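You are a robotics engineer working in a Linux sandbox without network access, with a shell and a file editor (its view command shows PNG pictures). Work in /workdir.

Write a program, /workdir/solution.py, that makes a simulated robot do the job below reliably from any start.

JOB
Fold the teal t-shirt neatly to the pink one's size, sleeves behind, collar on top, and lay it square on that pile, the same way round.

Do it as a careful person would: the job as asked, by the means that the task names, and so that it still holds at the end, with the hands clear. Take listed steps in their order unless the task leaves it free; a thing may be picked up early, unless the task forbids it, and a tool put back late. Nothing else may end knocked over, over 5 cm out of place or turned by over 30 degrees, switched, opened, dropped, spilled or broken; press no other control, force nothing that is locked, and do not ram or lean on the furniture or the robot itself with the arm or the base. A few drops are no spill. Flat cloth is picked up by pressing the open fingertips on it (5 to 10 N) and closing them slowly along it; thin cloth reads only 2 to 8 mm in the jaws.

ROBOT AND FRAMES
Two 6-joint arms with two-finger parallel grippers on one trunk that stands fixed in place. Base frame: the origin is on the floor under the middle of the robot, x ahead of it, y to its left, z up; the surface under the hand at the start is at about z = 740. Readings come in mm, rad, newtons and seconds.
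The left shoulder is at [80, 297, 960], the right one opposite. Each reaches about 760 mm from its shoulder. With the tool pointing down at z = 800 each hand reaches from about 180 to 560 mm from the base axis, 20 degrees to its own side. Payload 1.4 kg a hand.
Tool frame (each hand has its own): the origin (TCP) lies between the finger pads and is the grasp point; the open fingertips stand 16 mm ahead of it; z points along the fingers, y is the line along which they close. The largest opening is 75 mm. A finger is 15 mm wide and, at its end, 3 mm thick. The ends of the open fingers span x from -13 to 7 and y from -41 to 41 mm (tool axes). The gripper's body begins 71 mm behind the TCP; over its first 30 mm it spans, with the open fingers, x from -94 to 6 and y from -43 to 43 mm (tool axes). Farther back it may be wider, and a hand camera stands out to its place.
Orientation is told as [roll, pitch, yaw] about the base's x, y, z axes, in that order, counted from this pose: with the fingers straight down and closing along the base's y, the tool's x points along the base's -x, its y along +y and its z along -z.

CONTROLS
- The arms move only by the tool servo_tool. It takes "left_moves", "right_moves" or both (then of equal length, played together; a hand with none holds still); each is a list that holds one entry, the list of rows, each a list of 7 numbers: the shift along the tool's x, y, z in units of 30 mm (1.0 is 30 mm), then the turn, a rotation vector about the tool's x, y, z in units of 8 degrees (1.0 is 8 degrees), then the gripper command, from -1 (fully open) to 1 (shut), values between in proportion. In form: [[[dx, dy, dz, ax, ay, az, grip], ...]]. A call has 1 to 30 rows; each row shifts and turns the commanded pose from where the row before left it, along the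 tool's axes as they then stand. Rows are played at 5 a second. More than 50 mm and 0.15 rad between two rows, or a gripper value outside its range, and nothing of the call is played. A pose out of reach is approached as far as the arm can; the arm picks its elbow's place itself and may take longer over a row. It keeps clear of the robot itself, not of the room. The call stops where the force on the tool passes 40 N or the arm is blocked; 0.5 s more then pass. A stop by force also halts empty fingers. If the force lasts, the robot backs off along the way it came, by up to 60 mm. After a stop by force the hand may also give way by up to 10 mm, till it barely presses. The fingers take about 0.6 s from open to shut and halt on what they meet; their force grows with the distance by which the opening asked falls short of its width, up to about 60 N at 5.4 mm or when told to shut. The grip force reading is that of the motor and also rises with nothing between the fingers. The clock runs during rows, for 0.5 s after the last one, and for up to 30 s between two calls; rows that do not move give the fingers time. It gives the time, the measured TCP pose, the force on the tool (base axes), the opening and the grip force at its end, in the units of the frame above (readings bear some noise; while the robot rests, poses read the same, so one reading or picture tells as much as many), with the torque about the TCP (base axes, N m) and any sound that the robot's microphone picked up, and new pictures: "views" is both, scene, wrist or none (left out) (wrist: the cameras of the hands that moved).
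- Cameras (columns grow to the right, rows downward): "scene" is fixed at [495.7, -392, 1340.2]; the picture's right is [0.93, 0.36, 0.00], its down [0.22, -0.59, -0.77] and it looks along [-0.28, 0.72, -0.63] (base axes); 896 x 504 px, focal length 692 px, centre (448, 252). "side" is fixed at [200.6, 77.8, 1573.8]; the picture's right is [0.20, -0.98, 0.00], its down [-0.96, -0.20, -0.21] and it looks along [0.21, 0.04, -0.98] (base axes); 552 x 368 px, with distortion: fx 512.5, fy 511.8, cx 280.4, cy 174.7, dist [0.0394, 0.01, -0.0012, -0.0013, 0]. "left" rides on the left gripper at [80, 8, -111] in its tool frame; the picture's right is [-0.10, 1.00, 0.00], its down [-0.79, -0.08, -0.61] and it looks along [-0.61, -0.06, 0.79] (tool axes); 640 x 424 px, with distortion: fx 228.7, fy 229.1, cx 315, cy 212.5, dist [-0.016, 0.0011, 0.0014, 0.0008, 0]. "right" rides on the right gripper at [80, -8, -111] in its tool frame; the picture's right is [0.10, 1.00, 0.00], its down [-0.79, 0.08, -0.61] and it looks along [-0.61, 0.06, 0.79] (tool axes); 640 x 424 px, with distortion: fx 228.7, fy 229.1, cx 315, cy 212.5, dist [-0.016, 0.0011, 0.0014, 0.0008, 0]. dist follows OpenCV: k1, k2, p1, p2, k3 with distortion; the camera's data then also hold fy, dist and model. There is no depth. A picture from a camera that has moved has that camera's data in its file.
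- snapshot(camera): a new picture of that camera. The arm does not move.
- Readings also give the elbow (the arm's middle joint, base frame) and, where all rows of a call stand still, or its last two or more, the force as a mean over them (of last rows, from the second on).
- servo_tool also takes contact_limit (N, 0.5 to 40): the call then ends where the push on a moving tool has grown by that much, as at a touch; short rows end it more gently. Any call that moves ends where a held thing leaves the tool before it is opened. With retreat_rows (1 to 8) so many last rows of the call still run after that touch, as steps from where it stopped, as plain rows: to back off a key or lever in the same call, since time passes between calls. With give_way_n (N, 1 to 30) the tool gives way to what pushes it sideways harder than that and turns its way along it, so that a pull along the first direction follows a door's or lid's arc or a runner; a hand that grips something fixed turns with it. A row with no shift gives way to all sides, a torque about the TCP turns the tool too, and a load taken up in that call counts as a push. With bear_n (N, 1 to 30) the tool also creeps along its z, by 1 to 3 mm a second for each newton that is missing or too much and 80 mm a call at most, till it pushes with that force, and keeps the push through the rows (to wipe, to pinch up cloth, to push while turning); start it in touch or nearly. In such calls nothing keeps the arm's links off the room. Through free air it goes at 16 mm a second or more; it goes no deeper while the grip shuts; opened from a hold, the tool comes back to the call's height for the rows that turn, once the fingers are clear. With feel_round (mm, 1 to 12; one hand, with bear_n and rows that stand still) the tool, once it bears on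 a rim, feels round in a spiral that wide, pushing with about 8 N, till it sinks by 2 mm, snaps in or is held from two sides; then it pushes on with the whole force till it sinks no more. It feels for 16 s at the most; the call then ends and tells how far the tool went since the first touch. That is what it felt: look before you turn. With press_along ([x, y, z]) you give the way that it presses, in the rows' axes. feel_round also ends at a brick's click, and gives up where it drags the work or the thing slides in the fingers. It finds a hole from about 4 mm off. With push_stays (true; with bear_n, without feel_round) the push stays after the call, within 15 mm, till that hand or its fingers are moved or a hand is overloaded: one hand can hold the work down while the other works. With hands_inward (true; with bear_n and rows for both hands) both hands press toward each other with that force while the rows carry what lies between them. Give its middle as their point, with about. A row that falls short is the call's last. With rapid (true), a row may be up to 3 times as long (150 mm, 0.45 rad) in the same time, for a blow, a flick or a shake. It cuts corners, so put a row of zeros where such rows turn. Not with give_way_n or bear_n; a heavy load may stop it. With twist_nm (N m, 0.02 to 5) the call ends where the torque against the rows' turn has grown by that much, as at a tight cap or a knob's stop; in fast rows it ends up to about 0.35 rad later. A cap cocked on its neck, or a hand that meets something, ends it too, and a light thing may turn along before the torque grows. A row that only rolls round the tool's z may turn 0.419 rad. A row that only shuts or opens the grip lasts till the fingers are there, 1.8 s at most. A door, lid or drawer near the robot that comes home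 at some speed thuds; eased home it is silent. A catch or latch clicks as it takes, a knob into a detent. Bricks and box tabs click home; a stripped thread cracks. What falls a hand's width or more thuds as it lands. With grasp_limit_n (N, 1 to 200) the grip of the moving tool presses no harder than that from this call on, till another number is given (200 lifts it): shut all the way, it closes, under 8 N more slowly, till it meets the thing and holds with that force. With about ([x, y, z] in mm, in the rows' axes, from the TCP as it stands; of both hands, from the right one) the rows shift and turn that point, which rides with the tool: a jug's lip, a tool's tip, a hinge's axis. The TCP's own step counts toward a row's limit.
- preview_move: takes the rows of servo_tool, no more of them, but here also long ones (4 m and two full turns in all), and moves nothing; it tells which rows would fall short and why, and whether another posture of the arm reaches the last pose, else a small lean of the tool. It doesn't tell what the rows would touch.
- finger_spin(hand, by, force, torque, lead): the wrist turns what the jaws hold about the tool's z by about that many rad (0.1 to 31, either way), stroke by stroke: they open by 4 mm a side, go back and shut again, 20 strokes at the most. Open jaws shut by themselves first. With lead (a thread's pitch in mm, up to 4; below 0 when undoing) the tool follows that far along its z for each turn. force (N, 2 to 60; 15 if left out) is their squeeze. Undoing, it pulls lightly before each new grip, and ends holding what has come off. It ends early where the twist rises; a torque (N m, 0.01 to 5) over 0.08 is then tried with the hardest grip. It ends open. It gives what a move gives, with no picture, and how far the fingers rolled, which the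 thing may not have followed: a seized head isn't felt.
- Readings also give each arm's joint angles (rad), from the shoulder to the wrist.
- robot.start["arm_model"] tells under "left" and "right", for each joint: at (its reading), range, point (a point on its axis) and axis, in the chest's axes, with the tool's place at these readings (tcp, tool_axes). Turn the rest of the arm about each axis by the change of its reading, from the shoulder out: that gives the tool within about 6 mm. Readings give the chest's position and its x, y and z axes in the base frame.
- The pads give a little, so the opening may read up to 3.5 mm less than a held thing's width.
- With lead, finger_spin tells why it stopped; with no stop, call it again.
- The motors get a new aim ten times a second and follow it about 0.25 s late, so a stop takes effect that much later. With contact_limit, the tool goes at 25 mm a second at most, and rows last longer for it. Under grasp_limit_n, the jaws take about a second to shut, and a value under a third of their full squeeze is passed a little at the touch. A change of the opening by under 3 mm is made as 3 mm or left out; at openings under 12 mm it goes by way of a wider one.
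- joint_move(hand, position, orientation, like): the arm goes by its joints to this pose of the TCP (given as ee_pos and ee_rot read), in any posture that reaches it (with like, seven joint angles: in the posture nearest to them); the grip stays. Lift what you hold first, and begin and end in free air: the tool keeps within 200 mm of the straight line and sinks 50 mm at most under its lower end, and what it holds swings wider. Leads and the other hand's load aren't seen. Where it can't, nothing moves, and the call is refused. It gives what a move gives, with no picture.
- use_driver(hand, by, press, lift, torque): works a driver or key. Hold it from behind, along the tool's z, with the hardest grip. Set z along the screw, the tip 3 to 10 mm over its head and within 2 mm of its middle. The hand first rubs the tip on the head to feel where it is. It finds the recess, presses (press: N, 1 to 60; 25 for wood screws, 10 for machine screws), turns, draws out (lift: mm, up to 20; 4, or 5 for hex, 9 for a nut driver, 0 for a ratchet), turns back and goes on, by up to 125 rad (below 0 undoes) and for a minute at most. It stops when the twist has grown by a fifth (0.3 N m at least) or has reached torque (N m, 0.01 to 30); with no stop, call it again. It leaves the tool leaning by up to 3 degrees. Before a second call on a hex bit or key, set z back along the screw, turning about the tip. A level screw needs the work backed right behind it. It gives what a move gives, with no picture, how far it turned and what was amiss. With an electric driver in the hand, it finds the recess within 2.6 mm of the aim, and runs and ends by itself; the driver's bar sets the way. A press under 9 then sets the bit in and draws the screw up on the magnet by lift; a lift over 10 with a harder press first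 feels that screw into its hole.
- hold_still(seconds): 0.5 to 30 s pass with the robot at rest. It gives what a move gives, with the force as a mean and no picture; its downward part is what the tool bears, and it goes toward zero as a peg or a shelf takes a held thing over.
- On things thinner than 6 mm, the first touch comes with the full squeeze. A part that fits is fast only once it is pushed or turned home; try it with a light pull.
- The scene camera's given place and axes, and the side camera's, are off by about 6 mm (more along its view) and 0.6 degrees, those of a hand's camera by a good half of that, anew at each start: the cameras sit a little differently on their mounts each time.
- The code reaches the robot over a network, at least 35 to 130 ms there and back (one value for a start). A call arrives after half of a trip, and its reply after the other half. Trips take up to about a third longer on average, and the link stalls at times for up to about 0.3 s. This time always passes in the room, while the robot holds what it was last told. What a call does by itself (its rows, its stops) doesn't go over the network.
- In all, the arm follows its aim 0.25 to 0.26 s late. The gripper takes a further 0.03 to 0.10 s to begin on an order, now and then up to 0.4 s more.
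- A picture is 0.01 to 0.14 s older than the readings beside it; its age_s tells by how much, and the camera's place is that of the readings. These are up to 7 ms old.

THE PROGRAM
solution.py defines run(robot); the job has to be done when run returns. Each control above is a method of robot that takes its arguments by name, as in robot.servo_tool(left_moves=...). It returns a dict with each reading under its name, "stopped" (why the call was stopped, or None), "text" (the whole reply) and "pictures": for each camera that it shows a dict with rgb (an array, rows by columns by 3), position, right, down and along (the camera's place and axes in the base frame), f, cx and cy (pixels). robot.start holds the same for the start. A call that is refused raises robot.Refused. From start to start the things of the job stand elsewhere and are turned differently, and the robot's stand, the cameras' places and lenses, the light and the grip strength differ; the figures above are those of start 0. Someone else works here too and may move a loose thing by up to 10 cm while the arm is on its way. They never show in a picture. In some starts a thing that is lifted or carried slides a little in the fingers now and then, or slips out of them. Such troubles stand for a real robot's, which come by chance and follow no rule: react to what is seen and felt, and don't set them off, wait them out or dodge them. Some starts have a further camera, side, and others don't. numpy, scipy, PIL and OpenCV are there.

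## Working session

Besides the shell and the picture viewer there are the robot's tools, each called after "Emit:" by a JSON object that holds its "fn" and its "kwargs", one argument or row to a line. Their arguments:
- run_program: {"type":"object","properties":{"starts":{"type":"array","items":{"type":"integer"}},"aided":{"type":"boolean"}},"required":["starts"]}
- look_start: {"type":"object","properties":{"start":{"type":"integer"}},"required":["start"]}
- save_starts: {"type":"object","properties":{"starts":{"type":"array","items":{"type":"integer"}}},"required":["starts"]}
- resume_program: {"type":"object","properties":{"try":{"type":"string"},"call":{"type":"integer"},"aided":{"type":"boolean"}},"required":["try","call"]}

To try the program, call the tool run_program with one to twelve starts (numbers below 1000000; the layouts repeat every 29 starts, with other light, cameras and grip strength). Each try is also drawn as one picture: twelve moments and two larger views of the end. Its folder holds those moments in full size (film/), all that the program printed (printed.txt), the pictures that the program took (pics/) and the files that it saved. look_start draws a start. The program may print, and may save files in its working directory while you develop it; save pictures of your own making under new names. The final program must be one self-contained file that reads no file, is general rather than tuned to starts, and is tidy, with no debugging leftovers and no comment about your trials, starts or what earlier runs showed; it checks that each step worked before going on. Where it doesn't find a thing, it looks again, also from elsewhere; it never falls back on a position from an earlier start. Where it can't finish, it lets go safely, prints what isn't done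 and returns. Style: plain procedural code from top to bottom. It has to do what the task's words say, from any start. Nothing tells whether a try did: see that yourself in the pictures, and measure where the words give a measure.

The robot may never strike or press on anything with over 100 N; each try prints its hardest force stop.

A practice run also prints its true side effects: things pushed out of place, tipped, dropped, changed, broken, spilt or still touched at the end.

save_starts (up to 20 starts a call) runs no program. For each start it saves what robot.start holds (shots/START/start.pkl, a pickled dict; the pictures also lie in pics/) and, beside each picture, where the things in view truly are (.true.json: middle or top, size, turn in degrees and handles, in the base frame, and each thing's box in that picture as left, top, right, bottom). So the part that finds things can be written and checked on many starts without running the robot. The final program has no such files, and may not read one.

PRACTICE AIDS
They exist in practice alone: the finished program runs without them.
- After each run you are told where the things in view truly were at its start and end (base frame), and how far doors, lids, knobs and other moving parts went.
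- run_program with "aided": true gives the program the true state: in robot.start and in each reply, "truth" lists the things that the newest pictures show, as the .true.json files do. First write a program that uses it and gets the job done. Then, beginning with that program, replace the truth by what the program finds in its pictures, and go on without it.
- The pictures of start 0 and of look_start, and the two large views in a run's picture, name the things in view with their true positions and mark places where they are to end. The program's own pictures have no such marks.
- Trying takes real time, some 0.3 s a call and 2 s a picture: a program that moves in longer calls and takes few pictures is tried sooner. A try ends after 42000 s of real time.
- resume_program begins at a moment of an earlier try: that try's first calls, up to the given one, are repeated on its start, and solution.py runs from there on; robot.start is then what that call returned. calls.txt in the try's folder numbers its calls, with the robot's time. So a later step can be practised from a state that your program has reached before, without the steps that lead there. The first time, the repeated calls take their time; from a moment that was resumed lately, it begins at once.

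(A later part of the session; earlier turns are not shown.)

View /tmp/a.png

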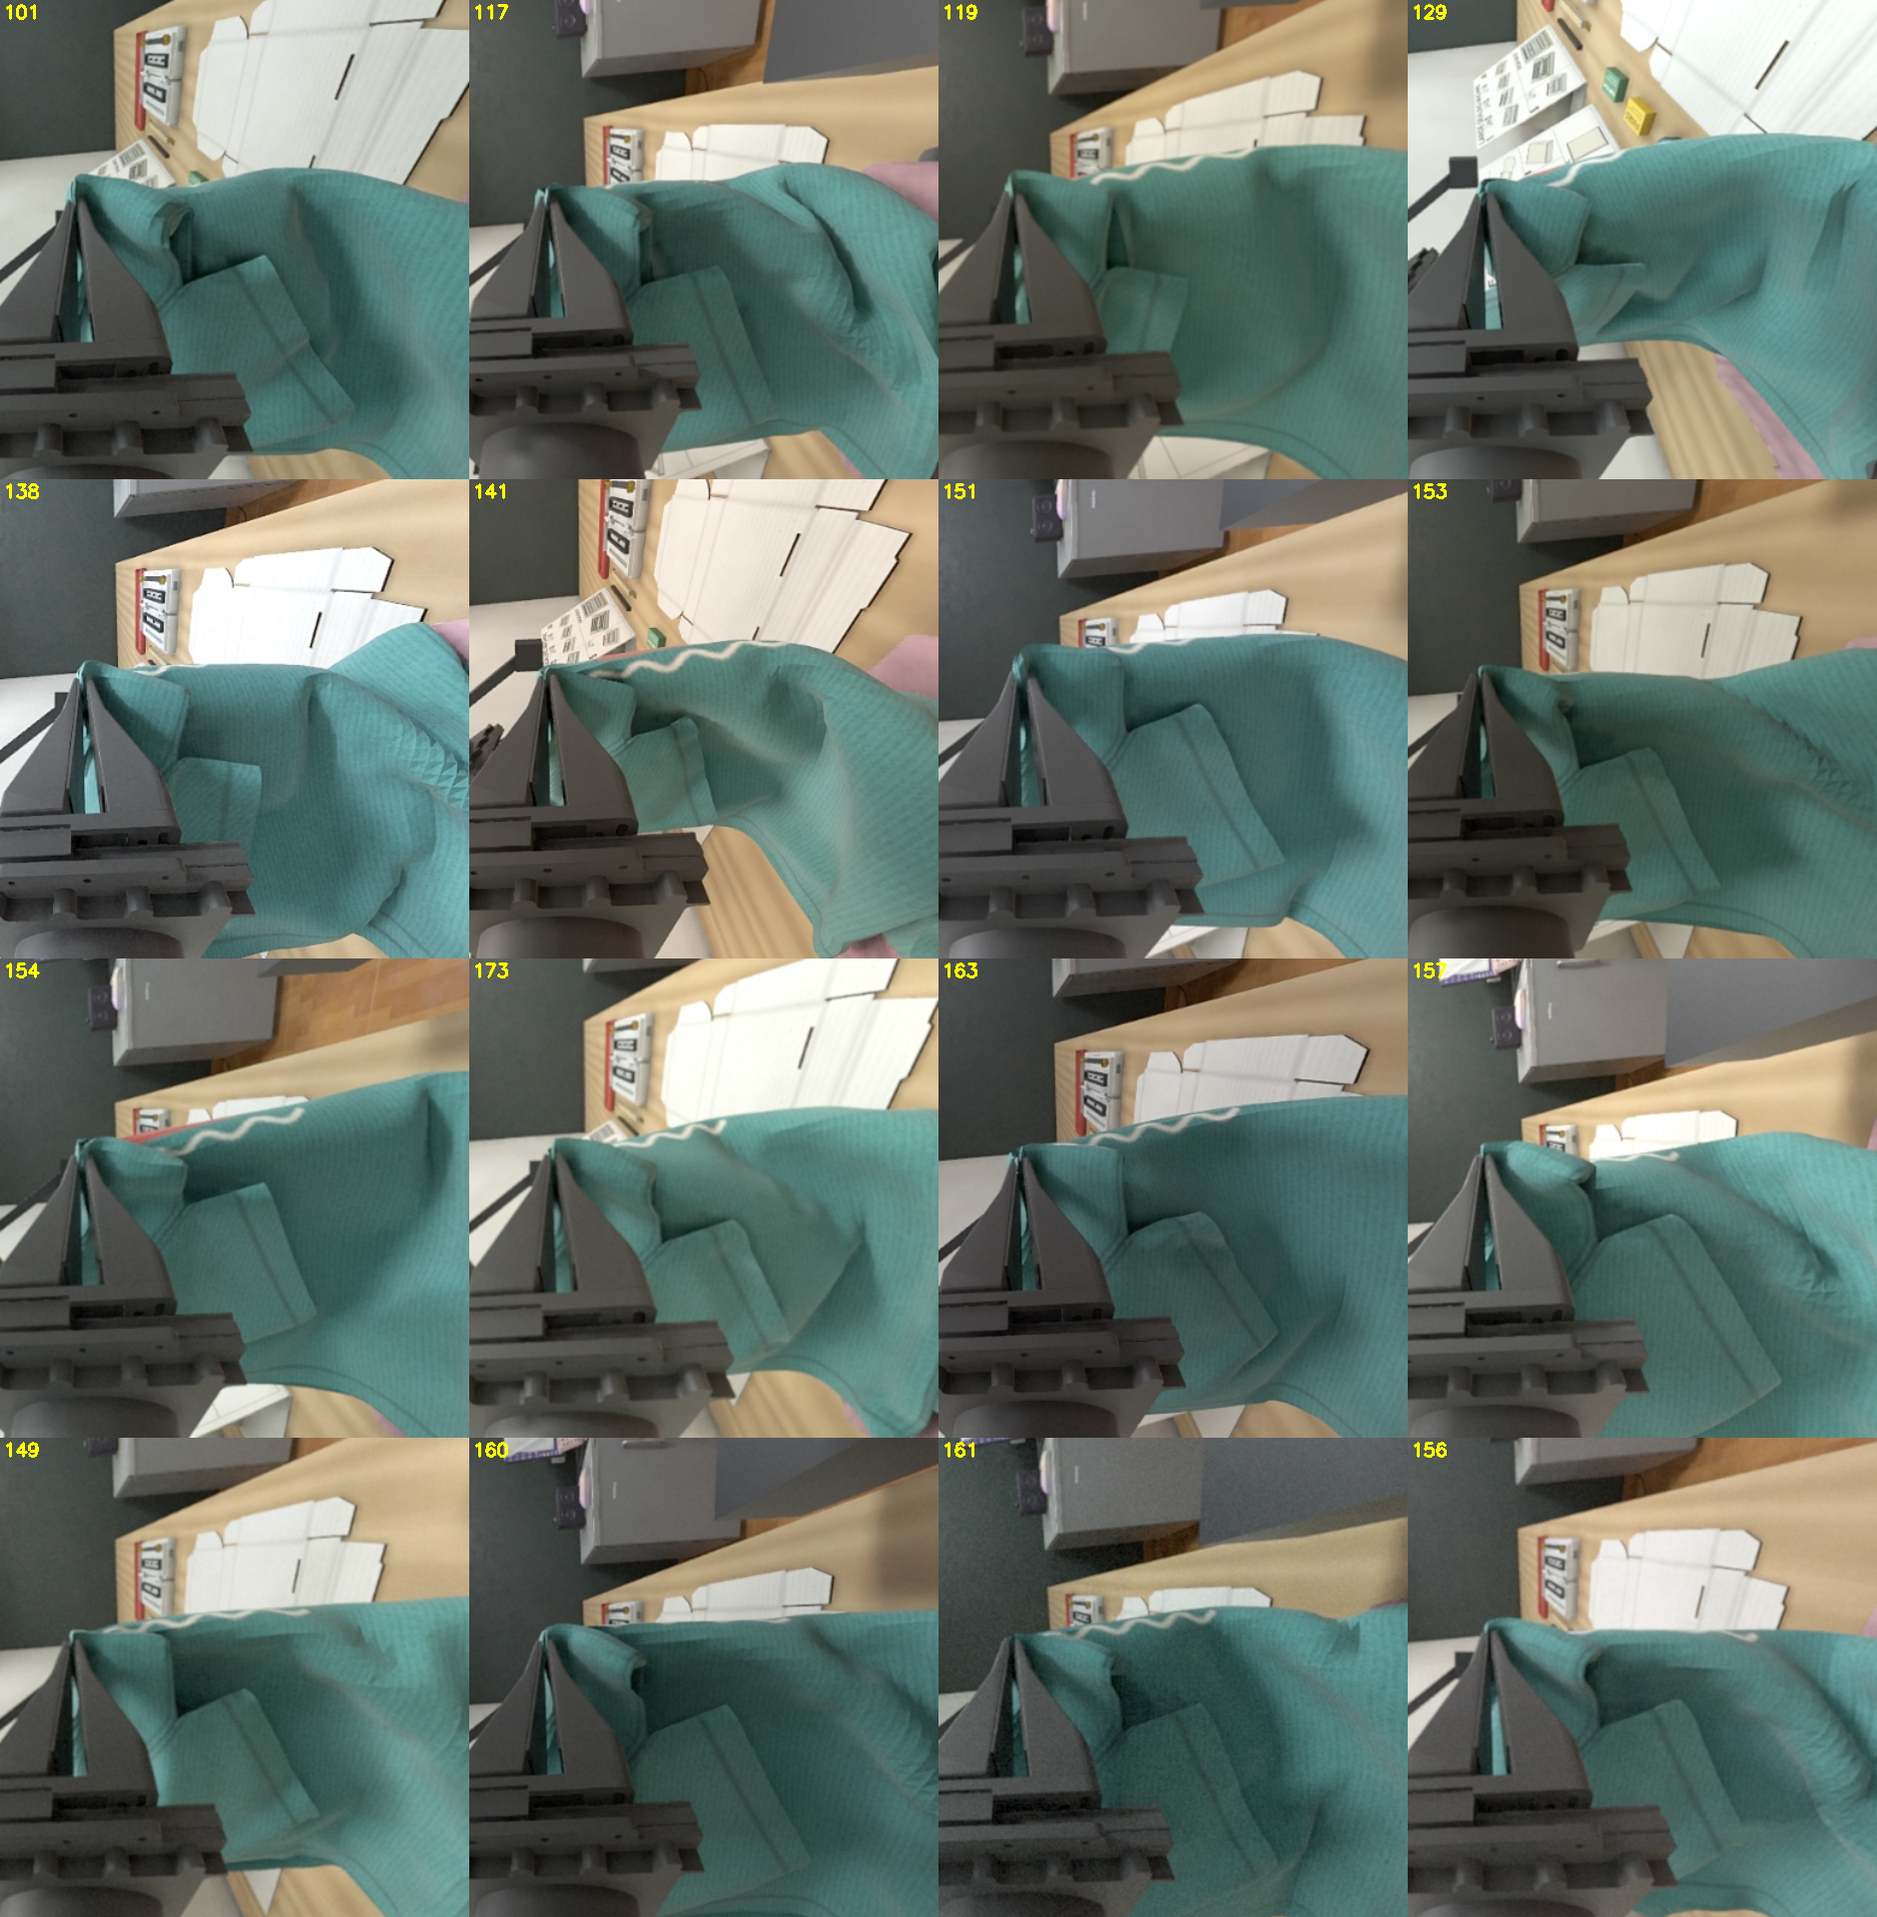

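```bash
cd /workdir; ls; wc -l src/* dev/*.py dev/*.sh | tail -60; cat dev/mk.sh; cat dev/var.py
```

```text
dev
pics
runs
runs_bad
shots
solution.py
src
start0
summ.py
    17 dev/collfit2.py
    22 dev/dry.py
    35 dev/dry2.py
    59 dev/dry3.py
    31 dev/e1.py
    58 dev/e2.py
    83 dev/e3.py
    23 dev/e4.py
    85 dev/e5.py
    29 dev/fin.py
    19 dev/fx.py
    15 dev/half.py
    13 dev/hang.py
    31 dev/hm.py
    28 dev/j1.py
    20 dev/j3.py
    18 dev/j4.py
    24 dev/kin.py
    15 dev/land.py
    94 dev/lib1.py
    15 dev/m2.py
    19 dev/mid.py
    13 dev/mkstate.py
    11 dev/mont.py
    23 dev/multi.py
    29 dev/off.py
     8 dev/pin.py
    42 dev/pt.py
    21 dev/s1.py
   882 dev/solution_018.py
    11 dev/t1.py
    10 dev/t10.py
    16 dev/t2.py
    19 dev/t3.py
    34 dev/t4.py
    23 dev/t5.py
    16 dev/t6.py
    14 dev/t7.py
    11 dev/t8.py
    19 dev/t9.py
    16 dev/top.py
    14 dev/topp.py
    13 dev/topv.py
    11 dev/trk.py
    12 dev/tv.py
    14 dev/tv2.py
     1 dev/var.py
    46 dev/vis.py
    14 dev/x_cal.py
    76 dev/x_dev.py
     7 dev/x_exp.py
    39 dev/x_fix.py
    55 dev/x_lib.py
    52 dev/x_multi.py
     1 dev/x_state.py
     2 dev/dryall.sh
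     1 dev/mk.sh
     1 dev/mkf.sh
     1 dev/mkm.sh
  3344 total
cd /workdir; cat src/a_head.py src/b_kin.py src/c_move.py src/d_see.py src/e_job.py dev/x_dev.py dev/var.py > solution.py
VAR = {}
```

```bash
cd /workdir; cat src/a_head* src/c_move*
```

```text
"""Folds the teal t-shirt and lays it on the pile of folded shirts.

Both hands lift the shirt by its middle and lay it down again with its lower half behind. They then lift
it by its left fold line, so that the left side and sleeve drop behind, and lay it on the pile to and fro,
which puts the right side and sleeve behind too. Every grasp is aimed by the camera of the hand that does it.

Lengths are in mm and angles in degrees. A frame on the table is (x, y, heading); on a shirt, u runs toward
the collar and v to the left. A hand's aim is (x, y, z, yaw, tilt, roll) of its fingertips.
"""
import cv2
import numpy as np
from scipy.optimize import least_squares
from scipy.spatial import cKDTree
from scipy.spatial.transform import Rotation as Rot, Slerp

LEFT, RIGHT = HANDS = ('left', 'right')
SIDE = {LEFT: 1.0, RIGHT: -1.0}
MOUNT = {hand: np.array([60, 300 * SIDE[hand], 960]) for hand in HANDS}
LINKS = np.array([20, 264, 252.3, 74])   # from the mount to the shoulder, the elbow, the wrist's first and its second joint
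UP = np.array([0, 0, 1.0])
DOWN = np.diag([-1.0, 1.0, -1.0])       # tool axes with the fingers straight down
TIP = 16.0                              # fingertips ahead of the TCP
WRIST = np.array([-44, 0, -166 - TIP])  # from the fingertips, in the tool's axes
CAMERA = np.array([80, 0, -111 - TIP])  # likewise
TABLE = 740.0
CLOTH = TABLE + 2                       # top of the flat shirt
PILE_RIM = TABLE + 31                   # middle of the top shirt's rounded edge
PILE_TOP = TABLE + 41
PACKET = PILE_TOP + 15                  # rim of the folded shirt on the pile
TABLE_TOP = np.array([50, 950, -700, 600])   # the range of x and y in which things are looked for
TEAL = np.array([-0.57, -0.02])         # the shirt's tints in white light

HALF_SHIRT = [(0, 182), (292, 183), (293, 189), (281, 218), (286, 226), (377, 281), (386, 277), (447, 177),
              (466, 133), (485, 80), (500, 57), (491, 42), (487, 28), (484, 0)]
SHIRT = np.array(HALF_SHIRT + [(u, -v) for u, v in HALF_SHIRT[-2::-1]], float)

LENGTH = 484                            # from the hem to the back of the collar
CHEST = np.array([272, 400, -80, 80])   # the range of u and v that holds the print

OVERVIEW = {LEFT: np.array([305.0, 150, 1000, -12, 0, 0]), RIGHT: np.array([280.0, -100, 1000, 8, -5, 0])}
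ASIDE = {LEFT: np.array([260.0, 335, 1000, 0, 0, 0]), RIGHT: np.array([260.0, -420, 1000, 0, 0, 0])}
SURVEY = {LEFT: [(367, 110, 946, 59, -13, -1), (333, -10, 968, 36, 37, 70), (280, 170, 940, 29, -7, 64),
                 (400, 285, 1040, -27, 56, -62), (458, 285, 936, -91, -5, 1)],
          RIGHT: [(337, -134, 923, -12, -15, -8), (310, 130, 989, -18, 44, -68), (263, -27, 943, 36, 35, 67), (287, -44, 910, 79, -10, 3)]}
ERROR_SIZES = np.array([2, 1, 1.5, 2.5, 1.5, 2.5, 15, 10, 4, 4, 3, 6])   # of six joints, the arm's place and its camera's
VIEW_NOISE = np.array([0.5, 0.5, 0.5, 2.3, 2.3, 2.3])                    # of a camera's turn and place as one picture tells them

PINCH = 42                              # opening from which the cloth is pinched up
MIDDLE = 257                            # from the hem to the crease that halves the shirt
WIDE = 155                              # from the shirt's middle line to each hand on that crease
TAUT = 3                                # each hand draws the crease out by this much
BULGE = 4                               # a side fold bulges out over its fold line by this much
CORNER = (3, 8)                         # the left hand's pinch, from where the left fold line meets the crease
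SHOULDER = 27                           # the right hand's pinch lies this far short of the neck
SLACK = 5                               # cloth to spare between those two pinches while it hangs
AHEAD = 6                               # the shirt is landed this far ahead, since it creeps toward the robot
TRAIL = 250                             # the hands' height over the pile while they trail the shirt to the right
SWING = 87                              # how far to the right of the pile's middle they trail it
LEAD = 12                               # and how much farther the right hand goes
LANDINGS = 3                            # how often the shirt is laid on the pile at the most


# ---------------------------------------------------------------- moving

class Trouble(Exception):
    """A step of the job did not work."""


class Slip(Trouble):
    """The shirt has slipped out of a hand."""


def play(rig, rows, **options):
    try:
        rig['now'] = rig['robot'].servo_tool(**{hand + '_moves': [rows[hand]] for hand in rows}, **options)
    except rig['robot'].Refused as refusal:
        rig['now'] = dict(rig['robot'].hold_still(seconds=0.5), stopped='refused: %s' % refusal)


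def holds(rig, hand):
    return rig['opening'][hand] == 0 and 1.2 < rig['now'][hand + '_grip_width'] < 12


def glide(rig, keys, speed=220, watch=True):
    """Moves the hands through keys, and makes sure that those which hold the shirt keep it."""
    holding = [hand for hand in HANDS if holds(rig, hand) and (watch or hand not in keys[0])]
    for _ in range(3):
        path, marks = plan(rig, keys, speed)
        for first in range(0, marks[-1], 30):
            part = slice(first, first + 31)
            play(rig, {h: rows_along(tips[part], axes[part], rig['opening'][h]) for h, (tips, axes) in path.items()})
            lost = [hand for hand in holding if not holds(rig, hand)]
            if rig['now']['stopped'] or lost:
                break
        row = first + np.argmin(sum(np.linalg.norm(path[h][0][part] - read_pose(rig, h)[0], axis=1) for h in path))
        reached = min(np.searchsorted(marks, row), len(keys) - 1)
        rig['aim'].update({h: np.array(keys[reached if rig['now']['stopped'] or lost else -1][h], float) for h in path})
        if lost:
            raise Slip('the shirt slipped out of the %s hand' % lost[0])
        if not rig['now']['stopped']:
            return
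        if not any(word in rig['now']['stopped'] for word in ('left the tool', 'refused')):
            break
        keys = keys[reached:]
    raise Trouble('an arm was stopped: ' + rig['now']['stopped'])


def shift(rig, hands, steps, watch=True):
    """Moves the hands by steps, each counted from where they are now."""
    tips = {h: fingertips(rig, h) for h in hands}
    glide(rig, [{h: (*(tips[h] + step), *rig['aim'][h][3:]) for h in hands} for step in steps], 125, watch)


def skid(rig, hand):
    """The way, in the tool's axes, by which the soft arm lets the fingertips skid under the pinching force."""
    tip, axes = read_pose(rig, hand)
    out = outward(hand, tip)
    return (5 + 36 * (axes[:, 2] @ out)) * out @ axes


def bear(rig, hand, openings, against_skid):
    """Presses the fingertips straight down while the fingers go through the openings."""
    step = -against_skid * skid(rig, hand) / 30 / len(openings)
    rows = [[*(step + [0.01 * (-1) ** i, 0, 0]).tolist(), 0, 0, 0, grip_value(opening)] for i, opening in enumerate(openings)]
    play(rig, {hand: rows}, bear_n=6, press_along=(-read_pose(rig, hand)[1][2]).tolist())


def set_fingers(rig, hands, opening):
    rig['opening'].update({h: opening for h in hands})
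    play(rig, {h: [[0, 0, 0, 0, 0, 0, grip_value(opening)]] * 2 for h in hands})


def let_go(rig, hands, away=(0, 0)):
    """Opens the fingers just enough and draws them off the cloth, a little toward away and then up."""
    set_fingers(rig, hands, 22)
    rig['picked'] = {h: aim for h, aim in rig['picked'].items() if h not in hands}
    shift(rig, hands, [(*away, 12), (*away, 70)])


def put_back(rig):
    """Lays what the hands still hold down where it was picked up, and lets go."""
    picked = rig['picked']
    if any(holds(rig, h) for h in picked):
        tips = {h: fingertips(rig, h) for h in picked}
        halfway = {h: aim_at((tips[h] + picked[h][:3])[:2] / 2, tips[h][2], *rig['aim'][h][3:]) for h in picked}
        glide(rig, [halfway, picked], 100, watch=False)
    let_go(rig, HANDS)


def draw_back(rig):
    """Takes both hands up and away; first the one that reaches farther across."""
    for hand in sorted(HANDS, key=lambda h: SIDE[h] * fingertips(rig, h)[1]):
        glide(rig, [{hand: OVERVIEW[hand]}])
```

```bash
cd /workdir; cat src/e_job*
```

```text
# ---------------------------------------------------------------- looking for things

def look(rig, camera):
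    """A new picture; that of a hand's camera with the known errors of the arm's readings taken out."""
    view = read_picture(rig['robot'].snapshot(camera=camera)['pictures'][camera], rig['cast'][camera])
    if camera not in HANDS:
        return view
    tip, axes = read_pose(rig, camera)
    view.update(pivot=tip, free=~gripper_mask(view, tip, axes, rig['now'][camera + '_grip_width']))
    shift, turn = misreading(rig, camera, tip, axes)
    return displaced(dict(view, position=view['position'] + axes @ rig['errors'][camera][9:]), turn, shift)


def overview(rig, hands, step=(0, 0)):
    rig['opening'].update({h: 22 for h in hands})
    glide(rig, [{h: OVERVIEW[h] + aim_at(step, 0, 0) for h in hands}])


def find_shirt(rig, doubt=1.0):
    """The frame of the shirt while it lies flat, as all the cameras that see it agree on it."""
    for step in ((0, 0), (70, 60), (20, -90)):
        overview(rig, HANDS, step)
        fits = [search_shirt(look(rig, h), doubt) for h in HANDS]
        frames = [frame for frame, _, met in fits if met > 0.7]
        if frames:
            return np.mean(frames, axis=0)
    raise Trouble('I do not see the teal t-shirt lying flat')


def learn_errors(rig, hand, shirt):
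    """The hand looks at the flat shirt from several sides. Its known shape tells by how much the arm's readings are off."""
    rig['errors'][hand] = np.zeros(len(ERROR_SIZES))
    spread, good = np.diag(ERROR_SIZES ** 2), 0
    for aim in [OVERVIEW[hand], *SURVEY[hand]]:
        glide(rig, [{hand: aim}])
        view = look(rig, hand)
        frame, lean = shirt, np.zeros(3)
        for _ in range(2):
            frame, more, met = match(leaned(view, lean), flat_rim(view), OUTLINE, frame, 30)
            lean += more
        if met > 0.75:
            rig['chests'].append(chest_of(leaned(view, lean), frame, CLOTH))
            turn = Rot.from_rotvec([0, 0, shirt[2] - frame[2]], degrees=True) * Rot.from_rotvec([*lean[:2], 0], degrees=True)
            twist = np.r_[turn.as_rotvec(degrees=True), place(shirt, within(frame, view['pivot'])) - view['pivot'][:2], lean[2]]
            effect = effects(hand, *read_pose(rig, hand))
            gain = spread @ effect.T @ np.linalg.inv(effect @ spread @ effect.T + np.diag(VIEW_NOISE ** 2))
            rig['errors'][hand] += gain @ twist
            spread, good = spread - gain @ effect @ spread, good + 1
    glide(rig, [{hand: OVERVIEW[hand]}, {hand: ASIDE[hand]}])
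    return good >= 3


def calibrate(rig):
    """Finds the flat shirt, and by it the errors of both arms' readings."""
    for _ in range(3):
        before = look(rig, 'scene')
        shirt = find_shirt(rig, 10)
        frame, _, met = match(before, flat_rim(before), OUTLINE, shirt, 2)
        if met > 0.35 and abs(frame[2] - shirt[2]) < 10 and np.linalg.norm(frame[:2] - shirt[:2]) < 50:
            shirt = np.r_[(place(frame, (200, 0)) + place(shirt, (200, 0))) / 2 - 200 * heading(frame[2]), frame[2]]
        glide(rig, [{RIGHT: ASIDE[RIGHT]}])
        if all([learn_errors(rig, h, shirt) for h in HANDS]) and not stirred(before, look(rig, 'scene')):
            return shirt
    raise Trouble('I could not get my bearings from the teal t-shirt')


def spot_pile(rig):
    """Roughly the middle of the pink shirt."""
    for step in ((0, 0), (110, -110), (0, -280)):
        overview(rig, [RIGHT], step)
        patch = pink_patch(look(rig, RIGHT))
        if len(patch) > 4000:
            return patch.mean(0)
    raise Trouble('I do not see the pink t-shirt')


def find_pile(rig, middle):
    """The pink shirt's frame, size and outline, and from where it was seen; it is looked for first about the given middle."""
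    for _ in range(4):
        glide(rig, [{RIGHT: aim_at((max(0.7 * middle[0] + 47, 250), middle[1] + 215), 1005, -4, -4)}])
        view = look(rig, RIGHT)
        patch = pink_patch(view)
        if len(patch) < 4000:
            middle = spot_pile(rig)
            continue
        frame, length, widths = measure(patch, 0)
        model = model_of(view, pile_rim(view), frame, PILE_RIM)
        model = model[(abs(model[:, :2]) < np.array([length, widths.max()]) / 2 + 12).all(1)]
        if len(np.unique(np.arctan2(model[:, 1], model[:, 0]) // 0.1)) > 53 and np.linalg.norm(frame[:2] - middle) < 20:
            return dict(frame=frame, length=length, width=widths.max(), model=model, viewpoint=rig['aim'][RIGHT])
        middle = frame[:2]
    raise Trouble('I do not see the whole of the pink t-shirt')


def follow_pile(rig, pile, hand, leeway):
    """The pile's frame; a new one if the part of it that this hand's camera sees has moved by more than the leeway."""
    view = look(rig, hand)
    rim = pile_rim(view)
    view['free'] &= ~grown(view['teal'], 5)
    fits = [match(view, rim, pile['model'], moved(pile['frame'], u, v)) for u in (0, -70, 70) for v in (0, -70, 70)]
    frame, _, best = max(fits, key=lambda fit: fit[2])
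    stayed = any(met > 0.5 and np.linalg.norm(near[:2] - pile['frame'][:2]) < leeway for near, _, met in fits)
    return pile['frame'] if stayed or best < 0.8 or len(rim[0]) < 120 else frame


def find_halved(rig, crease):
    """The frames of the halved shirt's crease and collar; it is looked for about the given crease."""
    for step in ((-20, -20), (-20, -90), (40, 40)):
        glide(rig, [{LEFT: OVERVIEW[LEFT] + aim_at(step, 0, 0), RIGHT: aim_at((330, -220), 980, 20)}])
        view = look(rig, LEFT)
        shirt, alike = search_print(rig, view, moved(crease, -MIDDLE, 0), CLOTH + 6)
        edge, _, met = match(view, flat_rim(view), CREASE, moved(shirt, MIDDLE + 5, 0), 0.3)
        edge = moved(edge, 0, within(edge, place(shirt, (MIDDLE + 5, 0)))[1])
        reach = within(edge, largest_patch(from_above(view, view['teal'], CLOTH + 6, 2)))[:, 0]
        if alike > 0.7 and met > 0.4 and -35 < reach.min() and reach.max() < MIDDLE + 45:
            return edge, moved(shirt, LENGTH, 0)
    raise Trouble('the shirt does not lie neatly halved')


# ---------------------------------------------------------------- the job

def pinch(rig, grips, least=1.2, level=TABLE):
    """Pinches the cloth up at grips, (x, y, yaw, tilt) for each hand; tells whether it was there and is held."""
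    hands = list(grips)
    before = look(rig, 'scene')

    def over(height):
        return {h: aim_at((x, y), level + height, yaw, tilt) for h, (x, y, yaw, tilt) in grips.items()}

    rig['opening'].update({h: PINCH for h in hands})
    glide(rig, [over(90), over(40)])
    if not stirred(before, look(rig, 'scene')):
        glide(rig, [over(17)], 100)
        for hand in hands:
            bear(rig, hand, [PINCH] * 8, 0.4)
        for hand in hands:
            bear(rig, hand, [*range(PINCH - 4, 7, -4), 0, 0, 0], 0.9)
        set_fingers(rig, hands, 0)
        shift(rig, hands, [(0, 0, 50)], watch=False)
        if all(holds(rig, h) and rig['now'][h + '_grip_width'] > least for h in hands):
            rig['picked'].update(over(22))
            return True
        glide(rig, [over(22)], 100, watch=False)
        set_fingers(rig, hands, 22)
    shift(rig, hands, [(0, 0, 90)])
    return False


def take_middle(rig, shirt):
    """Both hands pinch the flat shirt half way up, near its sides."""
    def grip(hand, frame):
        spot, yaw = place(frame, (MIDDLE, SIDE[hand] * WIDE)), frame[2] + {LEFT: -80, RIGHT: 70}[hand]
        return (*spot, yaw, least_tilt(rig, hand, spot, yaw))

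    for _ in range(4):
        glide(rig, [{h: aim_at(grip(h, shirt)[:2], TABLE + 130, *grip(h, shirt)[2:]) for h in HANDS}])
        views = {h: look(rig, h) for h in HANDS}
        fits = {h: match(view, flat_rim(view), OUTLINE, shirt) for h, view in views.items()}
        if min(met for _, _, met in fits.values()) > 0.5 and pinch(rig, {h: grip(h, fits[h][0]) for h in HANDS}):
            return
        shirt = find_shirt(rig)
    raise Trouble('I could not pick up the shirt')


def halve(rig, crease):
    """Hangs the shirt from its middle and lays it down toward the robot, so that its lower half ends up behind."""
    def key(frame, u, height):
        return {h: aim_at(place(frame, (u, SIDE[h] * (WIDE + TAUT))), TABLE + height, frame[2] + {LEFT: -80, RIGHT: 70}[h], 5) for h in HANDS}

    middle = np.mean([fingertips(rig, h)[:2] for h in HANDS], axis=0)
    above = np.r_[place(crease, (MIDDLE + 12, 0)), crease[2]]
    start = np.r_[middle, crease[2]]
    glide(rig, [key(start + 0.15 * (above - start), 0, 170), key(start + 0.5 * (above - start), 0, 275), key(above, 0, 285)], 140)
    glide(rig, [key(crease, u, height) for u, height in ((MIDDLE + 5, 242), (170, 165), (98, 97), (20, 40), (0, 15))], 120, watch=False)
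    let_go(rig, HANDS, -15 * heading(crease[2]))


def take_side(rig, crease, fold):
    """Both hands pinch the halved shirt on its left fold line, the left one at the crease and the right one at the shoulder.

    Returns where they hold it, as u from the middle of its length.
    """
    for _ in range(4):
        crease, neck = find_halved(rig, crease)
        corner = place(crease, np.add((0, fold), CORNER))
        if pinch(rig, {LEFT: (*corner, crease[2] - 8, 4)}):
            break
    else:
        raise Trouble('I could not pick up the halved shirt')
    start = CORNER[0] - within(crease, neck)[0] / 2
    rig['picked'][LEFT] = aim_at(corner, TABLE + 35, crease[2] - 8, 12, 55)
    glide(rig, [rig['picked']], 125)
    neck, yaw = moved(neck, 0, 14, -4), crease[2] + 25
    spot = place(neck, (-SHOULDER, fold))
    tilt = least_tilt(rig, RIGHT, spot, yaw)
    glide(rig, [{RIGHT: aim_at(spot - (0, 120), TABLE + 170, yaw, tilt)}])
    for short in SHOULDER + 10 * np.arange(4):
        glide(rig, [{RIGHT: aim_at(spot - (0, 45), TABLE + 110, yaw, tilt)}])
        view = look(rig, RIGHT)
        found, _, met = match(view, flat_rim(view), COLLAR, neck, 0.3)
        if met > 0.78 and np.linalg.norm(found[:2] - neck[:2]) < 25:
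            neck = found
        spot = place(np.r_[neck[:2], crease[2]], (-short, fold))
        if pinch(rig, {RIGHT: (*spot, yaw, tilt)}, 3.5):
            return {LEFT: start, RIGHT: start + np.linalg.norm(spot - corner) - SLACK}
    raise Trouble('I could not pick up the shoulder')


def across(rig, aim):
    """The left hand's aim, tilted till it is within reach with the camera clear of the right shoulder; or None."""
    for tilt in sorted(range(-30, 11, 2), key=lambda tilt: abs(tilt - aim[4])):
        tilted = aim_at(aim[:2], aim[2], aim[3], tilt, aim[5])
        tip, axes = as_read(rig, LEFT, tilted)
        if room(LEFT, tip, axes[None])[0] > 0.035 and np.linalg.norm((tip + axes @ CAMERA - MOUNT[RIGHT])[:2]) > 118:
            return tilted


def lay_keys(rig, frame, held, fold, trim):
    """The hands' aims for laying the hanging shirt on the pile: down on its left, trailing it to the right, and back in an arc.

    trim tells how much farther ahead to land it, and how much farther to the right to trail its crease and its shoulder.
    """
    def key(v, height, turns, u, lead=0):
        return {h: aim_at(place(frame, (held[h] + u, v - (h == RIGHT) * lead)), PILE_TOP + height, frame[2] + turns[h][0], *turns[h][1:]) for h in HANDS}

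    high = {LEFT: (0, -30, 82), RIGHT: (25, 52, -15)}
    far = {LEFT: (0, -30, 90), RIGHT: (18, 56, -4)}
    over = {LEFT: (-8, 0, 80), RIGHT: (25, 38, -18)}
    back = {LEFT: (-8, 0, 62), RIGHT: (25, 22, -20)}
    low = {LEFT: (-8, -9, 38), RIGHT: (25, 12, -10)}
    u, lead = AHEAD + trim[0], np.clip(LEAD + trim[2] - trim[1], 0, 30)
    for swing in np.arange(SWING + trim[1], 20, -2):
        slant = TRAIL + min(0.45 * (SWING + trim[1] - swing), 16)
        keys = [key(132, 400, high, u), key(132, 370, high, u), key(94, 313, high, u), key(57, TRAIL + 15, high, u), key(7, TRAIL, high, u),
                key(-swing, slant, far, u, lead), key(-swing, 208, far, u, lead), key(-0.38 * swing, 180, over, u, lead / 2), key(17, 125, back, u / 2)]
        keys = [{**aims, LEFT: across(rig, aims[LEFT])} for aims in keys]
        if all(aims[LEFT] is not None for aims in keys):
            return keys + [key(59, 72, back, -1), key(fold - 30, 35, low, -3), key(fold - 16, 18, low, -3)]
    raise Trouble('the pile is out of reach')


def hang(rig, end):
    """Lifts the halved shirt off the table by its left fold line, and carries it part of the way to the aims end."""
    start = dict(rig['aim'])

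    def between(way, turned, z):
        return {h: np.r_[start[h][:2] + way * (end[h] - start[h])[:2], z, start[h][3:] + turned * (end[h] - start[h])[3:]] for h in HANDS}

    glide(rig, [between(0.05, 0.3, TABLE + 170), between(0.2, 0.8, TABLE + 350), between(0.45, 0.8, PILE_TOP + 400)], 125)


def retake(rig, frame, keys, shoulder):
    """The right hand pinches the shoulder again where it let go, and both lift the shirt off the pile; tells whether they did."""
    yaw = frame[2] + 25
    for step in ((2, 18), (-4, 10)):
        spot = place((*shoulder, frame[2]), step)
        tilt = least_tilt(rig, RIGHT, spot, yaw)
        glide(rig, [{RIGHT: aim_at(spot + 40 * heading(frame[2] - 90), PILE_TOP + 190, yaw, tilt)}])
        if pinch(rig, {RIGHT: (*spot, yaw, tilt)}, 3.5, PILE_TOP + 14):
            high = {h: keys[0][h] + aim_at(95 * heading(frame[2] - 90), -170, 0) for h in HANDS}
            glide(rig, [keys[-3], keys[-4], high, {h: high[h] + aim_at(50 * heading(frame[2] + 90), 170, 0) for h in HANDS}], 160)
            return True
    return False


def lay_on_pile(rig, held, pile, fold):
    """Lays the halved shirt on the pile to and fro, so that both sides end up behind.

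    The left hand keeps hold while the right one looks at the result; a shirt that lies badly is lifted and laid again.
    """
    trim = np.zeros(3)
    hang(rig, lay_keys(rig, pile['frame'], held, fold, trim)[0])
    pile['frame'] = follow_pile(rig, pile, LEFT, 45)
    away = 22 * heading(pile['frame'][2] + 90)
    for landing in range(1, LANDINGS + 1):
        frame = pile['frame']
        keys = lay_keys(rig, frame, held, fold, trim)
        glide(rig, keys[:1], 125)
        glide(rig, keys[1:7], 110, watch=False)
        glide(rig, keys[7:], 110, watch=False)
        rig['picked'] = dict(keys[-1])
        if landing == LANDINGS or not holds(rig, LEFT):
            break
        glide(rig, [{LEFT: keys[-1][LEFT] + aim_at((0, 0), 3, 8, 3, 20)}], watch=False)
        shoulder = fingertips(rig, RIGHT)[:2]
        let_go(rig, [RIGHT], away)
        faults, off = inspect(rig, pile)
        if max(faults.values()) <= 1 or not retake(rig, frame, keys, shoulder):
            glide(rig, [{LEFT: keys[-1][LEFT]}], watch=False)
            break
        trim = np.clip(trim + off * [0.6, -1, -1] - [0, 5, 5], -22, 22)
    let_go(rig, [h for h in HANDS if rig['opening'][h] == 0], away)


def over_pile(frame, way, yaw):
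    """The right hand's aims for a way over the pile, each point of which is (u, v, height)."""
    return [{RIGHT: aim_at(place(frame, (u, v)), PILE_TOP + height, frame[2] + yaw)} for u, v, height in way]


def smooth(rig, frame):
    """Pats both side folds flat."""
    spots = [(-70, -85), (25, -85), (45, 80), (-55, 80)]
    draw_back(rig)
    rig['opening'][RIGHT] = 56
    glide(rig, over_pile(frame, [(*spots[0], 100)], 75))
    glide(rig, over_pile(frame, [(*spot, height) for spot in spots for height in (62, 2, 3, 62)], 75), 130)


def sides_of(patch, pile):
    """For the pile's far, left, near and right edge: how far each point of the patch lies beyond it, and where along it."""
    half = np.array([pile['length'] + 2, pile['width'] + 6]) / 2
    return [sign * within(pile['frame'], patch)[:, [axis, 1 - axis]] - (half[axis], 0) for sign in (1, -1) for axis in (0, 1)]


def inspect(rig, pile):
    """Looks at the folded shirt from above. Where the pink shirt shows beside it, the pile's frame is put right.

    Returns each fault that it may have, as a share of what is allowed; and how far its near right corner lies beyond
    the pile's near edge, and its near and far right corners beyond the pile's right edge.
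    """
    frame, teal, pink = pile['frame'], 0, 0
    rig['opening'][RIGHT] = 22
    for v in (45, -25):
        glide(rig, over_pile(frame, [(0, v, 260)], 88))
        view = look(rig, RIGHT)
        teal = np.maximum(teal, from_above(view, view['teal'], PACKET, 2))
        pink = np.maximum(pink, from_above(view, view['pink'] & view['free'], PILE_RIM, 2))
    patch = largest_patch(teal)
    shirt, alike = search_print(rig, view, moved(frame, -pile['length'] / 2 - MIDDLE, 0), PACKET)
    if len(patch) < 4000 or alike < 0.6:
        return {'the shirt does not lie on the pile with its front up': 2}, np.zeros(3)
    sides = sides_of(patch, pile)
    first, middle, last = (np.array([side[abs(side[:, 1] - at) < 25, 0].max(initial=-50) for side in sides]) for at in (-70, 0, 70))
    beyond = np.array([side[:, 0].max() for side in sides])
    bare = np.array([side[:, 0].max() for side in sides_of(largest_patch(np.maximum(teal, pink)), pile)])
    bare *= (bare > 16) & (bare > beyond + 12)
    astray = bare[:2] - bare[2:]
    pile['frame'] = moved(frame, *astray)
    beyond -= np.r_[astray, -astray]
    collar = within(frame, place(shirt, (CHEST[1], 0)))[1]
    print('Its far, left, near and right edges lie %d, %d, %d and %d mm beyond those of the pink shirt.' % tuple(beyond))
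    faults = {'it is not of the pink shirt\'s size': abs(beyond[:2] + beyond[2:]).max() / 25,
              'it does not lie on the pile edge to edge': abs(beyond).max() / 25,
              'it is not square': abs(last - first).max() / 30,
              'a part sticks out': max(side[:, 0].max() - edge for side, edge in zip(sides, middle)) / 15,
              'the collar is not in the middle': abs(collar) / 28,
              'it has a pleat': furrow(view, frame) / 0.2}
    return faults, np.array([last[2], last[3], first[3] + 5])


def do_job(rig):
    shirt = calibrate(rig)
    pile = find_pile(rig, spot_pile(rig))
    fold = pile['width'] / 2 - BULGE
    beside = max(place(pile['frame'], (u, pile['width'] / 2))[1] for u in (-120, 120)) + 185
    crease = np.array([298, np.clip(beside, -10, 30), 0])
    halved = False
    for _ in range(4):
        try:
            if not halved:
                take_middle(rig, shirt)
                halve(rig, crease)
                halved = True
            glide(rig, [{RIGHT: pile['viewpoint']}])
            pile['frame'] = follow_pile(rig, pile, RIGHT, 10)
            lay_on_pile(rig, take_side(rig, crease, fold), pile, fold)
            smooth(rig, pile['frame'])
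            return [fault for fault, share in inspect(rig, pile)[0].items() if share > 1]
        except Slip as slip:
            print('Starting this step again:', slip)
            put_back(rig)
            draw_back(rig)
    raise Trouble('the shirt kept slipping out of the fingers')


def run(robot):
    rig = dict(robot=robot, now=robot.start, opening={h: 75 for h in HANDS}, aim={h: np.zeros(6) for h in HANDS},
               errors={h: np.zeros(len(ERROR_SIZES)) for h in HANDS}, chests=[], picked={},
               cast={camera: colour_cast(picture) for camera, picture in robot.start['pictures'].items()})
    try:
        wrong = do_job(rig)
    except Trouble as trouble:
        wrong = [str(trouble)]
    try:
        if rig['picked']:
            put_back(rig)
        draw_back(rig)
    except Trouble as trouble:
        set_fingers(rig, HANDS, 75)
        wrong.append(str(trouble))
    print('Not done: ' + '; '.join(wrong) + '.' if wrong else 'Done: the teal t-shirt lies folded on the pile.')
```

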